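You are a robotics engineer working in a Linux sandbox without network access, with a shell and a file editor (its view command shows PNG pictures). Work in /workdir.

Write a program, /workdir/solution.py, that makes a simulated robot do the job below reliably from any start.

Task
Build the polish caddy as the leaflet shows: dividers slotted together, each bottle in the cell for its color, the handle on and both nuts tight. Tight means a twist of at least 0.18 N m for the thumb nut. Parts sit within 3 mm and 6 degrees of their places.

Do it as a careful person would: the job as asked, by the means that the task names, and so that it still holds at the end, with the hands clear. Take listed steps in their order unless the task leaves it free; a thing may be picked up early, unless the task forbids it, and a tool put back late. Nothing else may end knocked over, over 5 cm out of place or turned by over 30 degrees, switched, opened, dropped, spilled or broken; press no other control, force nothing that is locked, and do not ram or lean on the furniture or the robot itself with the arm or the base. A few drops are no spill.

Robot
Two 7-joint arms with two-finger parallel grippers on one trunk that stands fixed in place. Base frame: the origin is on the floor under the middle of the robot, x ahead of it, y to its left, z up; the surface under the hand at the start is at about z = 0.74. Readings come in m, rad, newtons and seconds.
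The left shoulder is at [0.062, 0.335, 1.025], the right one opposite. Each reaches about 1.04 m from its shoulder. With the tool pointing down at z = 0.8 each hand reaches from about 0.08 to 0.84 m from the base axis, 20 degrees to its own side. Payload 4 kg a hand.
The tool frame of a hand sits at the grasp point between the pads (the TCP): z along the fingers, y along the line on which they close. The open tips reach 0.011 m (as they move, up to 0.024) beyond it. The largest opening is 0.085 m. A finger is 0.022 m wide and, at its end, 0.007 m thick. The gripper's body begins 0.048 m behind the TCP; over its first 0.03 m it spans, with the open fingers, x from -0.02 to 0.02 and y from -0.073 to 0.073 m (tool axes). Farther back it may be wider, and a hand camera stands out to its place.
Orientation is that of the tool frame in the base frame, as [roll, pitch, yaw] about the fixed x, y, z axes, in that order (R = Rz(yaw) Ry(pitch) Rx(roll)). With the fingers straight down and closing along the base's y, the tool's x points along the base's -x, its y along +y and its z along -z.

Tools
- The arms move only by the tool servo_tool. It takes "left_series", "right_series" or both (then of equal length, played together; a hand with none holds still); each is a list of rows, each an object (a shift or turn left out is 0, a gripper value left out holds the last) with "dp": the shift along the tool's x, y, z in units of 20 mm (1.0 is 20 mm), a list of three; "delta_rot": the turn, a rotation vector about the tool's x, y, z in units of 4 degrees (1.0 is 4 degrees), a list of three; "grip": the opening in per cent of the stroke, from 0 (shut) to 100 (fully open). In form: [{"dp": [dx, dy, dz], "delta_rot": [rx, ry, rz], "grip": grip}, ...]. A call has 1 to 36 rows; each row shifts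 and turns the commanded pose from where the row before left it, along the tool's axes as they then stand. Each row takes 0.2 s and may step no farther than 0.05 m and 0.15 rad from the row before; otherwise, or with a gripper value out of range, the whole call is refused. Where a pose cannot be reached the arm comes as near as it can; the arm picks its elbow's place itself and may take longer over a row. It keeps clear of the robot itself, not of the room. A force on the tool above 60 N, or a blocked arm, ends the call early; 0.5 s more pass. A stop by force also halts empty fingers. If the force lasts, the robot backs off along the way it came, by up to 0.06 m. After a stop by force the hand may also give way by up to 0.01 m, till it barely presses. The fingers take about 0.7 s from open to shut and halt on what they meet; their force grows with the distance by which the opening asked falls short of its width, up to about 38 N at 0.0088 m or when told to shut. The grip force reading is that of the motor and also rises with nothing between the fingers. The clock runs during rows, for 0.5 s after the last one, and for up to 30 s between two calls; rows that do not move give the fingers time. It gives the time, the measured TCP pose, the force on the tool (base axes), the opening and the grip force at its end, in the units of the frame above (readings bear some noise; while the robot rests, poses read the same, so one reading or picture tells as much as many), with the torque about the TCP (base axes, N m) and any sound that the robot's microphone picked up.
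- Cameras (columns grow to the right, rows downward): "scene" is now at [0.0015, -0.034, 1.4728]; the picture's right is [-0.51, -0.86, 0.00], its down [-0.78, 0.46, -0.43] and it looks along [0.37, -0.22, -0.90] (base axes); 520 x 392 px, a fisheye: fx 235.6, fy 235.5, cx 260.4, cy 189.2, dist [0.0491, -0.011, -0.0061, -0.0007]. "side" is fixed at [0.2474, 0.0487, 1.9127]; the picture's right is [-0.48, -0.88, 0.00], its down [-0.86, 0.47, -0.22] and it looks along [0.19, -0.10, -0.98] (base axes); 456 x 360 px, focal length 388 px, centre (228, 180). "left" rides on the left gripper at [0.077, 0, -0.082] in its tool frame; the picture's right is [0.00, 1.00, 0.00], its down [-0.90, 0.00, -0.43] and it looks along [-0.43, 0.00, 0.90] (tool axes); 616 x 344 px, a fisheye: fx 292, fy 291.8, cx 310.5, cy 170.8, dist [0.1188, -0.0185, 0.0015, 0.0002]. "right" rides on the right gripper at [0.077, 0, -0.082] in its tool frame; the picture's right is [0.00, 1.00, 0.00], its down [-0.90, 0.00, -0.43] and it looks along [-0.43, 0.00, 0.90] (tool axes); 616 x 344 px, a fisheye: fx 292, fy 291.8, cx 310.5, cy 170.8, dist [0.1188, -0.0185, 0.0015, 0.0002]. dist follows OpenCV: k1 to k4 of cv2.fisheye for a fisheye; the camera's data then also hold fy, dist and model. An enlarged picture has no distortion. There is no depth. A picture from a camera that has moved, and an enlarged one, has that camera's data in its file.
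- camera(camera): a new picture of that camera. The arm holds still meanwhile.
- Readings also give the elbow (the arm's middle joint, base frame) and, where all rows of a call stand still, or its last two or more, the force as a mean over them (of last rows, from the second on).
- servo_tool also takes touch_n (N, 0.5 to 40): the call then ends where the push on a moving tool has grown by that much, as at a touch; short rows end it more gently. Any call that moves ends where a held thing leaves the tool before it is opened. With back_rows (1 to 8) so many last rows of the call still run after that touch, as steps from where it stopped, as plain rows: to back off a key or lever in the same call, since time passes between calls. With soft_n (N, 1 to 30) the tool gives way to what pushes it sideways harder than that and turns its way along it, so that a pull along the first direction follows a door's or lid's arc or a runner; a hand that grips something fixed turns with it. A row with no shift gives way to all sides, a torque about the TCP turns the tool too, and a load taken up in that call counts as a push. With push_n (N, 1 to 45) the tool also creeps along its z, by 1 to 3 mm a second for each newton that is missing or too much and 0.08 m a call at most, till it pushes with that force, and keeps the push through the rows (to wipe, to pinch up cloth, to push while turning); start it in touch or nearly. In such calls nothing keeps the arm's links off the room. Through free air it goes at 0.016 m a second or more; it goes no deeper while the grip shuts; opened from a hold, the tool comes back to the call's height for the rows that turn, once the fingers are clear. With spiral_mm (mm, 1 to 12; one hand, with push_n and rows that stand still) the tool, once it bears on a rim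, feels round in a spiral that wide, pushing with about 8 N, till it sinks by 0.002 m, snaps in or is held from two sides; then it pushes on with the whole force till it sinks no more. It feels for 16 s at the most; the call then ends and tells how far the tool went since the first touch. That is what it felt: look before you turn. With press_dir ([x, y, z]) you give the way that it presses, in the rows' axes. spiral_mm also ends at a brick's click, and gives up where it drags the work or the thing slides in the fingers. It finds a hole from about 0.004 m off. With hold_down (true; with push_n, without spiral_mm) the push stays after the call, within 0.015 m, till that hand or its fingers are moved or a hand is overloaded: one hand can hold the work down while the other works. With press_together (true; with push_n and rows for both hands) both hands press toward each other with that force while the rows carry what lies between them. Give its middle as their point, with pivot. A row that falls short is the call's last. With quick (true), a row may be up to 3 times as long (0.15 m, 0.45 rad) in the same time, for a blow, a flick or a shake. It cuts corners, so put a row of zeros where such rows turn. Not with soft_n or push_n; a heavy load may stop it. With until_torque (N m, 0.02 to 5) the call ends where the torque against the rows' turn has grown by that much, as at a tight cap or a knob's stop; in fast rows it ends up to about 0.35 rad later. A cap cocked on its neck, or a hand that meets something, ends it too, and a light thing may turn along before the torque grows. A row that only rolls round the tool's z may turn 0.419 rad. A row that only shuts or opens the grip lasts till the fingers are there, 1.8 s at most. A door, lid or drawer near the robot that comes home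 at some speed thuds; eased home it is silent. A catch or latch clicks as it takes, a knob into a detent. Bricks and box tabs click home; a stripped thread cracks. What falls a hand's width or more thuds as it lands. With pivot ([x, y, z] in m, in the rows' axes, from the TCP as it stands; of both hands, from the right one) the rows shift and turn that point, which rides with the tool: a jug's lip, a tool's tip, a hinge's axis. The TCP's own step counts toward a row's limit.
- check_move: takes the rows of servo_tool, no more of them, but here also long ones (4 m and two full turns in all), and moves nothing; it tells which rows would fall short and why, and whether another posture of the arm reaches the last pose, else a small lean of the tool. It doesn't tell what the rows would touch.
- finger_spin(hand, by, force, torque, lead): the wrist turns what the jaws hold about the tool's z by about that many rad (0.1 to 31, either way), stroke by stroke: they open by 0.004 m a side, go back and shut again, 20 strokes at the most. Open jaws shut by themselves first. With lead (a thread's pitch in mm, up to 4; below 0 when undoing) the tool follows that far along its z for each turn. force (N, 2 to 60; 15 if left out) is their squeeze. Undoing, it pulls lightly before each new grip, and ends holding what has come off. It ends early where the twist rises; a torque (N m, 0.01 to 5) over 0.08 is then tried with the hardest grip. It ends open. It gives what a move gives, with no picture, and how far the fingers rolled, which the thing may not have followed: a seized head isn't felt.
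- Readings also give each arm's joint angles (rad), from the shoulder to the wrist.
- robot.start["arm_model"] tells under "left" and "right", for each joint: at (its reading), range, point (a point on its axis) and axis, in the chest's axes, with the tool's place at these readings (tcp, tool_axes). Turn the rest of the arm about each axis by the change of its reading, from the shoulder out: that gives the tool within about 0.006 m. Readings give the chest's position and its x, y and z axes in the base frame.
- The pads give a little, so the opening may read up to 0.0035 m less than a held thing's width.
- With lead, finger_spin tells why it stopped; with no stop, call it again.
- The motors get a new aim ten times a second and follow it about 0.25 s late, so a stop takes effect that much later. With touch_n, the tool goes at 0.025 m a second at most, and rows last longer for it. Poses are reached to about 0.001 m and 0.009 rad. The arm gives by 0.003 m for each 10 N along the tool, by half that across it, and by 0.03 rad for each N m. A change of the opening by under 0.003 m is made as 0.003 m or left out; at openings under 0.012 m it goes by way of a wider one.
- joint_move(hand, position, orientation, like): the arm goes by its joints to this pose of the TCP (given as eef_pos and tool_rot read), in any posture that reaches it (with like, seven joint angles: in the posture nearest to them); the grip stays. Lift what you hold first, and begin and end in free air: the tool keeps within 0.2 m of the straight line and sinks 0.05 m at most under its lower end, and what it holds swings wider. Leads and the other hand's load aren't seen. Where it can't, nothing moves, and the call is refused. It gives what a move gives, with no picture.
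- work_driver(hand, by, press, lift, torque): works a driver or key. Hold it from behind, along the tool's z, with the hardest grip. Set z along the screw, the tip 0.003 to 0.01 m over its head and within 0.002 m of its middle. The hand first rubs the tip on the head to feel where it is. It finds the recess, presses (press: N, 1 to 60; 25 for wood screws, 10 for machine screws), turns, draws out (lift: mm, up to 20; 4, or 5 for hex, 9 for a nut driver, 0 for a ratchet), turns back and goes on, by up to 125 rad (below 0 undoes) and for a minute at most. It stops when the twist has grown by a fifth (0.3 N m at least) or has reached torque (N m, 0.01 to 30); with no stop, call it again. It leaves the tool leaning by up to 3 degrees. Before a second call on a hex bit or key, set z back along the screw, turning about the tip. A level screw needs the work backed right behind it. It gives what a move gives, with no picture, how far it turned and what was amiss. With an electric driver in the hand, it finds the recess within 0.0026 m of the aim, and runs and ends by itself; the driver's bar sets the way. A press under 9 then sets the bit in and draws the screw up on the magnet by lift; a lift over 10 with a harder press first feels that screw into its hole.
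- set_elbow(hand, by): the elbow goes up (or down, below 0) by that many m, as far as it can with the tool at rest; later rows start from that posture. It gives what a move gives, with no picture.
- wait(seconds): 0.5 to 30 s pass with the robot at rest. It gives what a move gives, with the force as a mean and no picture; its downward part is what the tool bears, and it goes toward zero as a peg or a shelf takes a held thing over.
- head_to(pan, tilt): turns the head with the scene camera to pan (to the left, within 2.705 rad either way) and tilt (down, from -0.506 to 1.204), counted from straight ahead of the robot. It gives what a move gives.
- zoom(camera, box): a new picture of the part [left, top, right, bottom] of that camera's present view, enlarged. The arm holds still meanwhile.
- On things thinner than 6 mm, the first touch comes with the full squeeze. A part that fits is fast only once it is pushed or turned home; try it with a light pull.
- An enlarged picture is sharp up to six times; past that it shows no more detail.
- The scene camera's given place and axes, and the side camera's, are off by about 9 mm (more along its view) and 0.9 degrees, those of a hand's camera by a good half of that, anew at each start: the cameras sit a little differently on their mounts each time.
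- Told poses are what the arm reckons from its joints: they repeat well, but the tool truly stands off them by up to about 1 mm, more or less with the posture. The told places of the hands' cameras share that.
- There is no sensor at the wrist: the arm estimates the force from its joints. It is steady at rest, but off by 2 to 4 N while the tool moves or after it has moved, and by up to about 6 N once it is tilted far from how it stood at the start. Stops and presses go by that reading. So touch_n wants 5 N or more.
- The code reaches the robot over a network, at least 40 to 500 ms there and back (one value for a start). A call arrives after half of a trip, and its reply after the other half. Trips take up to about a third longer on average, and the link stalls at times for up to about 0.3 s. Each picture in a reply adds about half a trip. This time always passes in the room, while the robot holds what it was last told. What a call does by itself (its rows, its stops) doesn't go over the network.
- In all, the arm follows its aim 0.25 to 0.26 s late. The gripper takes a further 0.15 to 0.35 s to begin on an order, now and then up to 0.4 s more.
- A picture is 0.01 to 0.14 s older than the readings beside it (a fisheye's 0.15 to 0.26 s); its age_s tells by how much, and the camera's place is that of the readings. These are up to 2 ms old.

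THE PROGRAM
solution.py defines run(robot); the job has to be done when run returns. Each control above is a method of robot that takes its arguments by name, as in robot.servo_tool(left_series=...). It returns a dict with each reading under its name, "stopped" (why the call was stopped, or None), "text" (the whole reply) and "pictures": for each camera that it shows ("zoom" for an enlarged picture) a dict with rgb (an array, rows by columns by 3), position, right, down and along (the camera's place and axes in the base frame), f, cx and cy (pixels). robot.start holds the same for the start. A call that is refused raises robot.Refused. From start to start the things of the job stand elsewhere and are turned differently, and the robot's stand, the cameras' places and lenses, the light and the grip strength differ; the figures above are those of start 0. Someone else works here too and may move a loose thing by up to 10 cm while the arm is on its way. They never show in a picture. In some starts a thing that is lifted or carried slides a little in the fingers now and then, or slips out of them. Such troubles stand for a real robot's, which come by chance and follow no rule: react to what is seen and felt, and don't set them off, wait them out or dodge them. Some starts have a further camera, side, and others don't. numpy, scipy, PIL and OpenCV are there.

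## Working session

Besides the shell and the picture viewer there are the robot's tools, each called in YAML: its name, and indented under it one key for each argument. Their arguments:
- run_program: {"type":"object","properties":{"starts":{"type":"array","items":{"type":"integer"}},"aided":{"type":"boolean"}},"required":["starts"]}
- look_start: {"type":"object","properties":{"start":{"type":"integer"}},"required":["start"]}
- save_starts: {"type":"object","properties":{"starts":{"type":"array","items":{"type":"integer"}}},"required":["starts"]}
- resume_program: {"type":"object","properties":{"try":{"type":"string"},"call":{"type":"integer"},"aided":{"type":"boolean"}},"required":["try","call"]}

Start 0 reads:
time_s: 0.0
left_eef_pos: [0.3745, 0.0333, 1.0277]
left_tool_rot: [-3.139, 0.0, 3.14]
left_ft_force: [0.0, 0.0, 0.0]
left_ft_torque: [0.0, 0.0, 0.0]
left_width: 0.0853
left_gripper_force: 0.1
left_joint angles: [0.433, 0.353, -0.452, 1.527, 0.155, 1.299, 2.241]
left_elbow: [0.192, 0.2762, 1.4209]
right_eef_pos: [0.4072, -0.4165, 1.0909]
right_tool_rot: [-3.142, 0.0, 3.142]
right_ft_force: [0.0, 0.0, 0.0]
right_ft_torque: [0.0, 0.0, 0.0]
right_width: 0.0853
right_gripper_force: 0.1
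right_joint angles: [0.766, 0.185, 1.227, 1.623, -0.175, 1.456, -2.667]
right_elbow: [0.126, -0.2792, 1.4371]
chest position: [0.0002, -0.0001, 1.0246]
chest axes: [[1.0, -0.0004, 0.0], [0.0004, 1.0, 0.0], [0.0, 0.0, 1.0]]
head pan, tilt: [-0.534, 1.126]
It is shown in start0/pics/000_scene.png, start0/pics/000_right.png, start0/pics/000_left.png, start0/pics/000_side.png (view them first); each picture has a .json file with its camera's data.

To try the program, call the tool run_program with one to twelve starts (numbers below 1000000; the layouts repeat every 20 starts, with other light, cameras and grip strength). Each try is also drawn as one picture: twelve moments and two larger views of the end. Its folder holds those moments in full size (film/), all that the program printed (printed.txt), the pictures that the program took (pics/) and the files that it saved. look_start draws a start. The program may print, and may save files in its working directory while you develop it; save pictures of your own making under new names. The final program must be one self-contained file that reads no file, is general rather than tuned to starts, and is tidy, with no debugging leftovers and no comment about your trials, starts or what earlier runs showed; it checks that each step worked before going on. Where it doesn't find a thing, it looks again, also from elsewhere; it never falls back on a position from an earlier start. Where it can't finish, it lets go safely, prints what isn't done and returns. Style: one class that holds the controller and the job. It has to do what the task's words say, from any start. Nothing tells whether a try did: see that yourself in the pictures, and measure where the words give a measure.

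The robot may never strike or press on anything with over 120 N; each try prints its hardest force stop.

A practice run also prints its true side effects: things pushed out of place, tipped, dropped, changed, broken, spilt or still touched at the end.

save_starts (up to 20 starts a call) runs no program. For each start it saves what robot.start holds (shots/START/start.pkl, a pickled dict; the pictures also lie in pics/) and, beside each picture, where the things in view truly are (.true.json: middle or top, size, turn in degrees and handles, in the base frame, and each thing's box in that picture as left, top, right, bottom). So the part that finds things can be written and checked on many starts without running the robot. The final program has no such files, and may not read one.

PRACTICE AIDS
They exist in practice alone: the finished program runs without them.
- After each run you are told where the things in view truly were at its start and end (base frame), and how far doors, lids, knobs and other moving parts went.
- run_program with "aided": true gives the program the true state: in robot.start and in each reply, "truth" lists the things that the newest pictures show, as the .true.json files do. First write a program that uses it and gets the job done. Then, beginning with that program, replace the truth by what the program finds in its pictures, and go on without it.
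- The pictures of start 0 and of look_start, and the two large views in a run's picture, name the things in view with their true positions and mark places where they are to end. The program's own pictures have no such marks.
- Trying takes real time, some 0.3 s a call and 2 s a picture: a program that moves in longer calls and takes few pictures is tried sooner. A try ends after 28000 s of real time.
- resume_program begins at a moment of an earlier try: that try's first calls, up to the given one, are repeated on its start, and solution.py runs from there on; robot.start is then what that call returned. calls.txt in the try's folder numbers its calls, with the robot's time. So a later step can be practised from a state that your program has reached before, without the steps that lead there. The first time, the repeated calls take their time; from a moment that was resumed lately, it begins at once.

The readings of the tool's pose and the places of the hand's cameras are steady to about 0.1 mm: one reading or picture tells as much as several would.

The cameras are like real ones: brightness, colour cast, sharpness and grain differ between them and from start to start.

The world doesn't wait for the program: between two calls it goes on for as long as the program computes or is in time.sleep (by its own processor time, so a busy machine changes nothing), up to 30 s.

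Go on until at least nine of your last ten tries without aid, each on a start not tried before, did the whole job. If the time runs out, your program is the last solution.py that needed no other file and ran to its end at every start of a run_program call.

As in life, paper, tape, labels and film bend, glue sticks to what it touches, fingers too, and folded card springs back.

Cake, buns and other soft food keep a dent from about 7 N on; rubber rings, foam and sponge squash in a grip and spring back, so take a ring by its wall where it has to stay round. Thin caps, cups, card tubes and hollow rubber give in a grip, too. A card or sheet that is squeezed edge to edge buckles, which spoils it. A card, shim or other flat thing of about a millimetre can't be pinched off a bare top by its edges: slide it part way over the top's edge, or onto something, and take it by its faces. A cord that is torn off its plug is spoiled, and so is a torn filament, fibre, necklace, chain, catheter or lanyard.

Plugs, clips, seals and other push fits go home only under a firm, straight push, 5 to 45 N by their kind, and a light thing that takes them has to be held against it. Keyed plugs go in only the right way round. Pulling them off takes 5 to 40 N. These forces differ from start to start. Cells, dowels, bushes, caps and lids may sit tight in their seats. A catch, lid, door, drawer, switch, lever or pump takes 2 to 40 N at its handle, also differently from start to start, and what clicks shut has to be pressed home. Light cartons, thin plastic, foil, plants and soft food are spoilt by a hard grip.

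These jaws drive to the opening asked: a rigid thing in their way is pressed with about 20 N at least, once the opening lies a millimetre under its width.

```bash
cd /workdir; ls -laR . | head -50; nproc; free -g; python3 -c "import cv2, numpy, scipy; print(cv2.__version__, numpy.__version__, scipy.__version__)"; python3 --version
```

```text
.:
total 16
drwxr-xr-x  4 agent agent 4096 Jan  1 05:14 .
drwxr-xr-x 22 root  root  4096 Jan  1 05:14 ..
drwxr-xr-x  2 agent agent 4096 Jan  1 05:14 pics
drwxr-xr-x  3 agent agent 4096 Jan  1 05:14 start0

./pics:
total 8
drwxr-xr-x 2 agent agent 4096 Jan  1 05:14 .
drwxr-xr-x 4 agent agent 4096 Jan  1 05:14 ..

./start0:
total 12
drwxr-xr-x 3 agent agent 4096 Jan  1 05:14 .
drwxr-xr-x 4 agent agent 4096 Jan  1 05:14 ..
drwxr-xr-x 2 agent agent 4096 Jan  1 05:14 pics

./start0/pics:
total 1236
drwxr-xr-x 2 agent agent   4096 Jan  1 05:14 .
drwxr-xr-x 3 agent agent   4096 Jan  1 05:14 ..
-rw-r--r-- 1 agent agent    269 Jan  1  1970 000_left.json
-rw-r--r-- 1 agent agent 296204 Jan  1  1970 000_left.png
-rw-r--r-- 1 agent agent    272 Jan  1  1970 000_right.json
-rw-r--r-- 1 agent agent 348915 Jan  1  1970 000_right.png
-rw-r--r-- 1 agent agent    276 Jan  1  1970 000_scene.json
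-rw-r--r-- 1 agent agent 305540 Jan  1  1970 000_scene.png
-rw-r--r-- 1 agent agent    198 Jan  1  1970 000_side.json
-rw-r--r-- 1 agent agent 282154 Jan  1  1970 000_side.png
2
               total        used        free      shared  buff/cache   available
Mem:               3           0           3           0           0           3
Swap:              0           0           0
4.12.0 2.3.5 1.16.1
Python 3.13.15
```

View /workdir/start0/pics/000_scene.png

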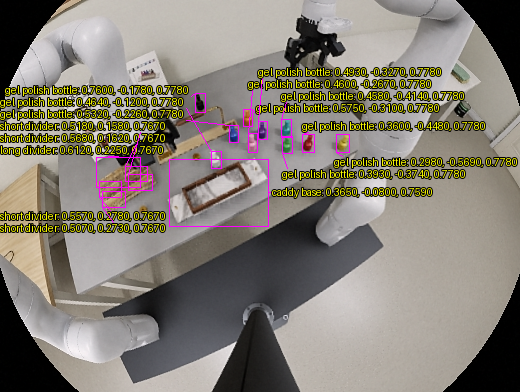

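View /workdir/start0/pics/000_right.png

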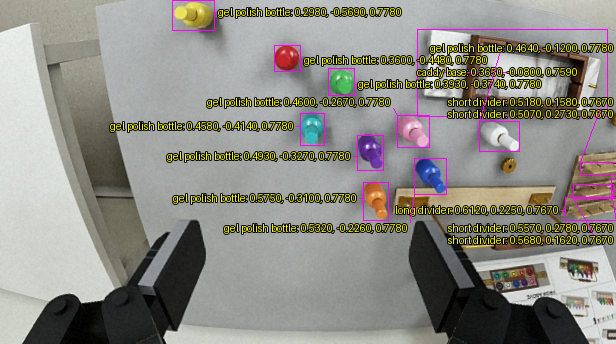

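View /workdir/start0/pics/000_left.png

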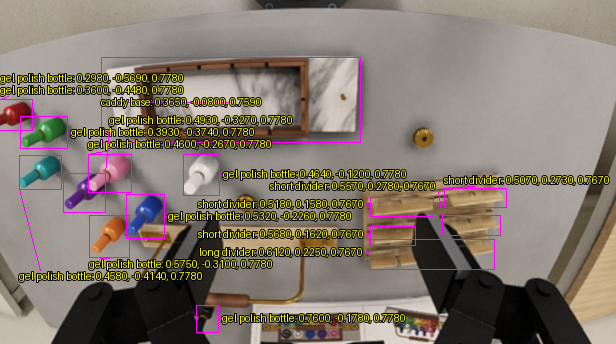

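View /workdir/start0/pics/000_side.png

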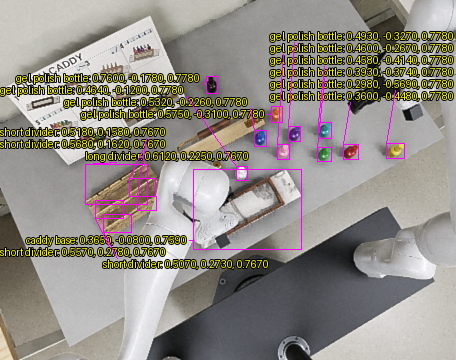

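save_starts:
  starts: [0,1,2,3,4,5,6,7,8,9,10,11,12,13,14,15,16,17,18,19]

```text
shots/0: start.pkl, pics/000_scene.true.json, pics/000_right.true.json, pics/000_left.true.json, pics/000_side.true.json
shots/1: start.pkl, pics/000_scene.true.json, pics/000_right.true.json, pics/000_left.true.json, pics/000_side.true.json
shots/2: start.pkl, pics/000_scene.true.json, pics/000_right.true.json, pics/000_left.true.json, pics/000_side.true.json
shots/3: start.pkl, pics/000_scene.true.json, pics/000_right.true.json, pics/000_left.true.json, pics/000_side.true.json
shots/4: start.pkl, pics/000_scene.true.json, pics/000_right.true.json, pics/000_left.true.json, pics/000_side.true.json
shots/5: start.pkl, pics/000_scene.true.json, pics/000_right.true.json, pics/000_left.true.json, pics/000_side.true.json
shots/6: start.pkl, pics/000_scene.true.json, pics/000_right.true.json, pics/000_left.true.json, pics/000_side.true.json
shots/7: start.pkl, pics/000_scene.true.json, pics/000_right.true.json, pics/000_left.true.json, pics/000_side.true.json
shots/8: start.pkl, pics/000_scene.true.json, pics/000_right.true.json, pics/000_left.true.json, pics/000_side.true.json
shots/9: start.pkl, pics/000_scene.true.json, pics/000_right.true.json, pics/000_left.true.json, pics/000_side.true.json
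shots/10: start.pkl, pics/000_scene.true.json, pics/000_right.true.json, pics/000_left.true.json, pics/000_side.true.json
shots/11: start.pkl, pics/000_scene.true.json, pics/000_right.true.json, pics/000_left.true.json, pics/000_side.true.json
shots/12: start.pkl, pics/000_scene.true.json, pics/000_right.true.json, pics/000_left.true.json, pics/000_side.true.json
shots/13: start.pkl, pics/000_scene.true.json, pics/000_right.true.json, pics/000_left.true.json, pics/000_side.true.json
shots/14: start.pkl, pics/000_scene.true.json, pics/000_right.true.json, pics/000_left.true.json, pics/000_side.true.json
shots/15: start.pkl, pics/000_scene.true.json, pics/000_right.true.json, pics/000_left.true.json, pics/000_side.true.json
shots/16: start.pkl, pics/000_scene.true.json, pics/000_right.true.json, pics/000_left.true.json, pics/000_side.true.json
shots/17: start.pkl, pics/000_scene.true.json, pics/000_right.true.json, pics/000_left.true.json, pics/000_side.true.json
shots/18: start.pkl, pics/000_scene.true.json, pics/000_right.true.json, pics/000_left.true.json, pics/000_side.true.json
shots/19: start.pkl, pics/000_scene.true.json, pics/000_right.true.json, pics/000_left.true.json, pics/000_side.true.json
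```

```bash
cd /workdir; cat start0/pics/*.json; ls -R shots | head -40
```

```text
{"position": [0.2979, 0.0335, 1.1105], "right": [0.0011, 1.0, -0.0013], "down": [0.9028, -0.0004, 0.43], "along": [0.43, -0.0017, -0.9028], "f": 292.0, "cx": 310.5, "cy": 170.8, "fy": 291.8, "dist": [0.1188, -0.0185, 0.0015, 0.0002], "model": "fisheye", "age_s": 0.203}{"position": [0.33, -0.4175, 1.1731], "right": [-0.0001, 1.0, -0.0006], "down": [0.9026, 0.0004, 0.4305], "along": [0.4305, -0.0005, -0.9026], "f": 292.0, "cx": 310.5, "cy": 170.8, "fy": 291.8, "dist": [0.1188, -0.0185, 0.0015, 0.0002], "model": "fisheye", "age_s": 0.223}{"position": [0.0015, -0.034, 1.4728], "right": [-0.5098, -0.8603, 0.0], "down": [-0.7764, 0.4601, -0.4307], "along": [0.3705, -0.2195, -0.9025], "f": 235.6, "cx": 260.4, "cy": 189.2, "fy": 235.5, "dist": [0.0491, -0.011, -0.0061, -0.0007], "model": "fisheye", "age_s": 0.216}{"position": [0.2474, 0.0487, 1.9127], "right": [-0.4771, -0.8788, 0.0], "down": [-0.8573, 0.4654, -0.2201], "along": [0.1934, -0.105, -0.9755], "f": 387.6, "cx": 228.0, "cy": 180.0, "age_s": 0.122}shots:
0
1
10
11
12
13
14
15
16
17
18
19
2
3
4
5
6
7
8
9

shots/0:
pics
start.pkl

shots/0/pics:
000_left.json
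000_left.png
000_left.true.json
000_right.json
000_right.png
000_right.true.json
000_scene.json
000_scene.png
000_scene.true.json
000_side.json
000_side.png
000_side.true.json
```

```bash
cd /workdir; python3 -c "
import pickle,json
s=pickle.load(open('shots/0/start.pkl','rb'))
for k,v in s.items():
    if k=='pictures':
        for c,p in v.items(): print(c,{a:(b.shape if hasattr(b,'shape') and a=='rgb' else b) for a,b in p.items()})
    else: print(k,':',v)
"; cat shots/0/pics/000_side.true.json
```

```text
stopped : None
text : time_s: 0.0
left_eef_pos: [0.3745, 0.0333, 1.0277]
left_tool_rot: [-3.139, 0.0, 3.14]
left_ft_force: [0.0, 0.0, 0.0]
left_ft_torque: [0.0, 0.0, 0.0]
left_width: 0.0853
left_gripper_force: 0.1
left_joint angles: [0.433, 0.353, -0.452, 1.527, 0.155, 1.299, 2.241]
left_elbow: [0.192, 0.2762, 1.4209]
right_eef_pos: [0.4072, -0.4165, 1.0909]
right_tool_rot: [-3.142, 0.0, 3.142]
right_ft_force: [0.0, 0.0, 0.0]
right_ft_torque: [0.0, 0.0, 0.0]
right_width: 0.0853
right_gripper_force: 0.1
right_joint angles: [0.766, 0.185, 1.227, 1.623, -0.175, 1.456, -2.667]
right_elbow: [0.126, -0.2792, 1.4371]
chest position: [0.0002, -0.0001, 1.0246]
chest axes: [[1.0, -0.0004, 0.0], [0.0004, 1.0, 0.0], [0.0, 0.0, 1.0]]
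head pan, tilt: [-0.534, 1.126]
time_s : 0.0
left_eef_pos : [0.3745, 0.0333, 1.0277]
left_tool_rot : [-3.139, 0.0, 3.14]
left_ft_force : [0.0, 0.0, 0.0]
left_ft_torque : [0.0, 0.0, 0.0]
left_width : 0.0853
left_gripper_force : 0.1
left_joint angles : [0.433, 0.353, -0.452, 1.527, 0.155, 1.299, 2.241]
left_elbow : [0.192, 0.2762, 1.4209]
right_eef_pos : [0.4072, -0.4165, 1.0909]
right_tool_rot : [-3.142, 0.0, 3.142]
right_ft_force : [0.0, 0.0, 0.0]
right_ft_torque : [0.0, 0.0, 0.0]
right_width : 0.0853
right_gripper_force : 0.1
right_joint angles : [0.766, 0.185, 1.227, 1.623, -0.175, 1.456, -2.667]
right_elbow : [0.126, -0.2792, 1.4371]
chest position : [0.0002, -0.0001, 1.0246]
chest axes : [[1.0, -0.0004, 0.0], [0.0004, 1.0, 0.0], [0.0, 0.0, 1.0]]
head pan, tilt : [-0.534, 1.126]
scene {'position': array([ 0.0015, -0.034 ,  1.4728]), 'right': array([-0.5098, -0.8603,  0.    ]), 'down': array([-0.7764,  0.4601, -0.4307]), 'along': array([ 0.3705, -0.2195, -0.9025]), 'f': 235.6, 'cx': 260.4, 'cy': 189.2, 'fy': 235.5, 'dist': array([ 0.0491, -0.011 , -0.0061, -0.0007]), 'model': 'fisheye', 'age_s': 0.216, 'rgb': (392, 520, 3)}
right {'position': array([ 0.33  , -0.4175,  1.1731]), 'right': array([-1.e-04,  1.e+00, -6.e-04]), 'down': array([9.026e-01, 4.000e-04, 4.305e-01]), 'along': array([ 4.305e-01, -5.000e-04, -9.026e-01]), 'f': 292.0, 'cx': 310.5, 'cy': 170.8, 'fy': 291.8, 'dist': array([ 0.1188, -0.0185,  0.0015,  0.0002]), 'model': 'fisheye', 'age_s': 0.223, 'rgb': (344, 616, 3)}
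left {'position': array([0.2979, 0.0335, 1.1105]), 'right': array([ 0.0011,  1.    , -0.0013]), 'down': array([ 9.028e-01, -4.000e-04,  4.300e-01]), 'along': array([ 0.43  , -0.0017, -0.9028]), 'f': 292.0, 'cx': 310.5, 'cy': 170.8, 'fy': 291.8, 'dist': array([ 0.1188, -0.0185,  0.0015,  0.0002]), 'model': 'fisheye', 'age_s': 0.203, 'rgb': (344, 616, 3)}
side {'position': array([0.2474, 0.0487, 1.9127]), 'right': array([-0.4771, -0.8788,  0.    ]), 'down': array([-0.8573,  0.4654, -0.2201]), 'along': array([ 0.1934, -0.105 , -0.9755]), 'f': 387.6, 'cx': 228.0, 'cy': 180.0, 'age_s': 0.122, 'rgb': (360, 456, 3)}
arm_model : {'left': {'at': [0.43267, 0.35186, -0.45134, 1.52681, 0.15621, 1.298, 2.24083], 'range': [[-3.05433, 3.05433], [-2.19911, 2.19911], [-3.05433, 3.05433], [0.03491, 2.53073], [-3.05433, 3.05433], [-2.04204, 2.04204], [-3.05433, 3.05433]], 'point': [[0.06, 0.33, -0.1284], [0.0623, 0.3349, 0.0], [0.1307, 0.3103, 0.1975], [0.1918, 0.2758, 0.3959], [0.3115, 0.1141, 0.341], [0.3746, 0.0339, 0.3125], [0.3745, 0.0336, 0.1451]], 'axis': [[0.0, 0.0, -1.0], [0.4193, 0.9079, 0.0], [0.3128, -0.1445, 0.9388], [0.7491, 0.6452, -0.1503], [0.5972, -0.7559, -0.2684], [0.7846, 0.6201, -0.0005], [0.0003, -0.0011, -1.0]], 'slides': [False, False, False, False, False, False, False], 'tcp': [0.3745, 0.0335, 0.003], 'tool_axes': [[-1.0, 0.0012, -0.0003], [0.0012, 1.0, -0.0011], [0.0003, -0.0011, -1.0]]}, 'right': {'at': [0.76707, 0.18466, 1.22749, 1.62385, -0.17471, 1.45595, -2.66686], 'range': [[-3.05433, 3.05433], [-2.19911, 2.19911], [-3.05433, 3.05433], [0.03491, 2.53073], [-3.05433, 3.05433], [-2.04204, 2.04204], [-3.05433, 3.05433]], 'point': [[0.06, -0.33, -0.1284], [0.0637, -0.3339, 0.0], [0.096, -0.3117, 0.2068], [0.1265, -0.2792, 0.4125], [0.3134, -0.3683, 0.3877], [0.4071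, -0.4163, 0.3756], [0.4073, -0.4162, 0.2082]], 'axis': [[0.0, 0.0, 1.0], [-0.694, 0.72, 0.0], [-0.1321, -0.1274, -0.983], [0.4329, 0.8847, -0.1728], [-0.8834, 0.4545, 0.1139], [0.4575, 0.8892, -0.0001], [-0.0006, 0.0004, 1.0]], 'slides': [False, False, False, False, False, False, False], 'tcp': [0.4073, -0.4163, 0.0661], 'tool_axes': [[-1.0, 0.0004, -0.0006], [0.0004, 1.0, -0.0004], [0.0006, -0.0004, -1.0]]}}
{"time_s": 0.0, "things": [{"name": "caddy base", "centre": [0.365, -0.08, 0.759], "size": [0.336, 0.095, 0.038], "yaw": 89.0, "tilt": 0, "foot_top_z": [0.74, 0.778], "box": [193, 169, 301, 249]}, {"name": "long divider", "centre": [0.612, 0.225, 0.767], "size": [0.206, 0.003, 0.038], "yaw": -84.0, "tilt": 0, "foot_top_z": [0.748, 0.786], "box": [85, 164, 147, 204]}, {"name": "short divider", "centre": [0.557, 0.278, 0.767], "size": [0.086, 0.003, 0.038], "yaw": -84.0, "tilt": 0, "foot_top_z": [0.748, 0.786], "box": [95, 200, 123, 218]}, {"name": "short divider", "centre": [0.568, 0.162, 0.767], "size": [0.086, 0.003, 0.038], "yaw": -84.0, "tilt": 0, "foot_top_z": [0.748, 0.786], "box": [129, 178, 155, 196]}, {"name": "short divider", "centre": [0.507, 0.273, 0.767], "size": [0.086, 0.003, 0.038], "yaw": -84.0, "tilt": 0, "foot_top_z": [0.748, 0.786], "box": [103, 214, 131, 232]}, {"name": "short divider", "centre": [0.518, 0.158, 0.767], "size": [0.086, 0.003, 0.038], "yaw": -84.0, "tilt": 0, "foot_top_z": [0.748, 0.786], "box": [137, 196, 156, 210]}, {"name": "gel polish bottle", "centre": [0.36, -0.448, 0.778], "size": [0.033, 0.033, 0.077], "yaw": 141.0, "tilt": 0, "foot_top_z": [0.74, 0.817], "box": [343, 144, 358, 159]}, {"name": "gel polish bottle", "centre": [0.575, -0.31, 0.778], "size": [0.033, 0.033, 0.077], "yaw": 156.0, "tilt": 0, "foot_top_z": [0.74,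 0.817], "box": [271, 106, 282, 122]}, {"name": "gel polish bottle", "centre": [0.298, -0.569, 0.778], "size": [0.033, 0.033, 0.077], "yaw": 84.0, "tilt": 0, "foot_top_z": [0.74, 0.817], "box": [386, 143, 404, 158]}, {"name": "gel polish bottle", "centre": [0.393, -0.374, 0.778], "size": [0.033, 0.033, 0.077], "yaw": 101.0, "tilt": 0, "foot_top_z": [0.74, 0.817], "box": [317, 147, 331, 161]}, {"name": "gel polish bottle", "centre": [0.458, -0.414, 0.778], "size": [0.033, 0.033, 0.077], "yaw": -82.0, "tilt": 0, "foot_top_z": [0.74, 0.817], "box": [318, 122, 331, 138]}, {"name": "gel polish bottle", "centre": [0.46, -0.267, 0.778], "size": [0.033, 0.033, 0.077], "yaw": -147.0, "tilt": 0, "foot_top_z": [0.74, 0.817], "box": [277, 144, 289, 159]}, {"name": "gel polish bottle", "centre": [0.493, -0.327, 0.778], "size": [0.033, 0.033, 0.077], "yaw": -20.0, "tilt": 0, "foot_top_z": [0.74, 0.817], "box": [288, 126, 300, 141]}, {"name": "gel polish bottle", "centre": [0.532, -0.226, 0.778], "size": [0.033, 0.033, 0.077], "yaw": 26.0, "tilt": 0, "foot_top_z": [0.74, 0.817], "box": [254, 130, 266, 146]}, {"name": "gel polish bottle", "centre": [0.464, -0.12, 0.778], "size": [0.033, 0.033, 0.077], "yaw": 131.0, "tilt": 0, "foot_top_z": [0.74, 0.817], "box": [236, 166, 247, 180]}, {"name": "gel polish bottle", "centre": [0.76, -0.178, 0.778], "size": [0.033, 0.033, 0.077], "yaw": -148.0, "tilt": 0, "foot_top_z": [0.74, 0.817], "box": [206, 76, 217, 93]}]}
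```

```bash
cd /workdir; mkdir -p v; python3 -c "
import cv2,numpy as np
ims=[cv2.resize(cv2.imread(f'shots/{i}/pics/000_side.png'),None,fx=1,fy=1) for i in range(20)]
for k in range(2):
    a=ims[k*10:k*10+10]
    a+= [np.zeros_like(a[0])]*2
    cv2.imwrite(f'v/side{k}.png',np.vstack([np.hstack(a[r*4:r*4+4]) for r in range(3)]))
"
```

```text
(no output)
```

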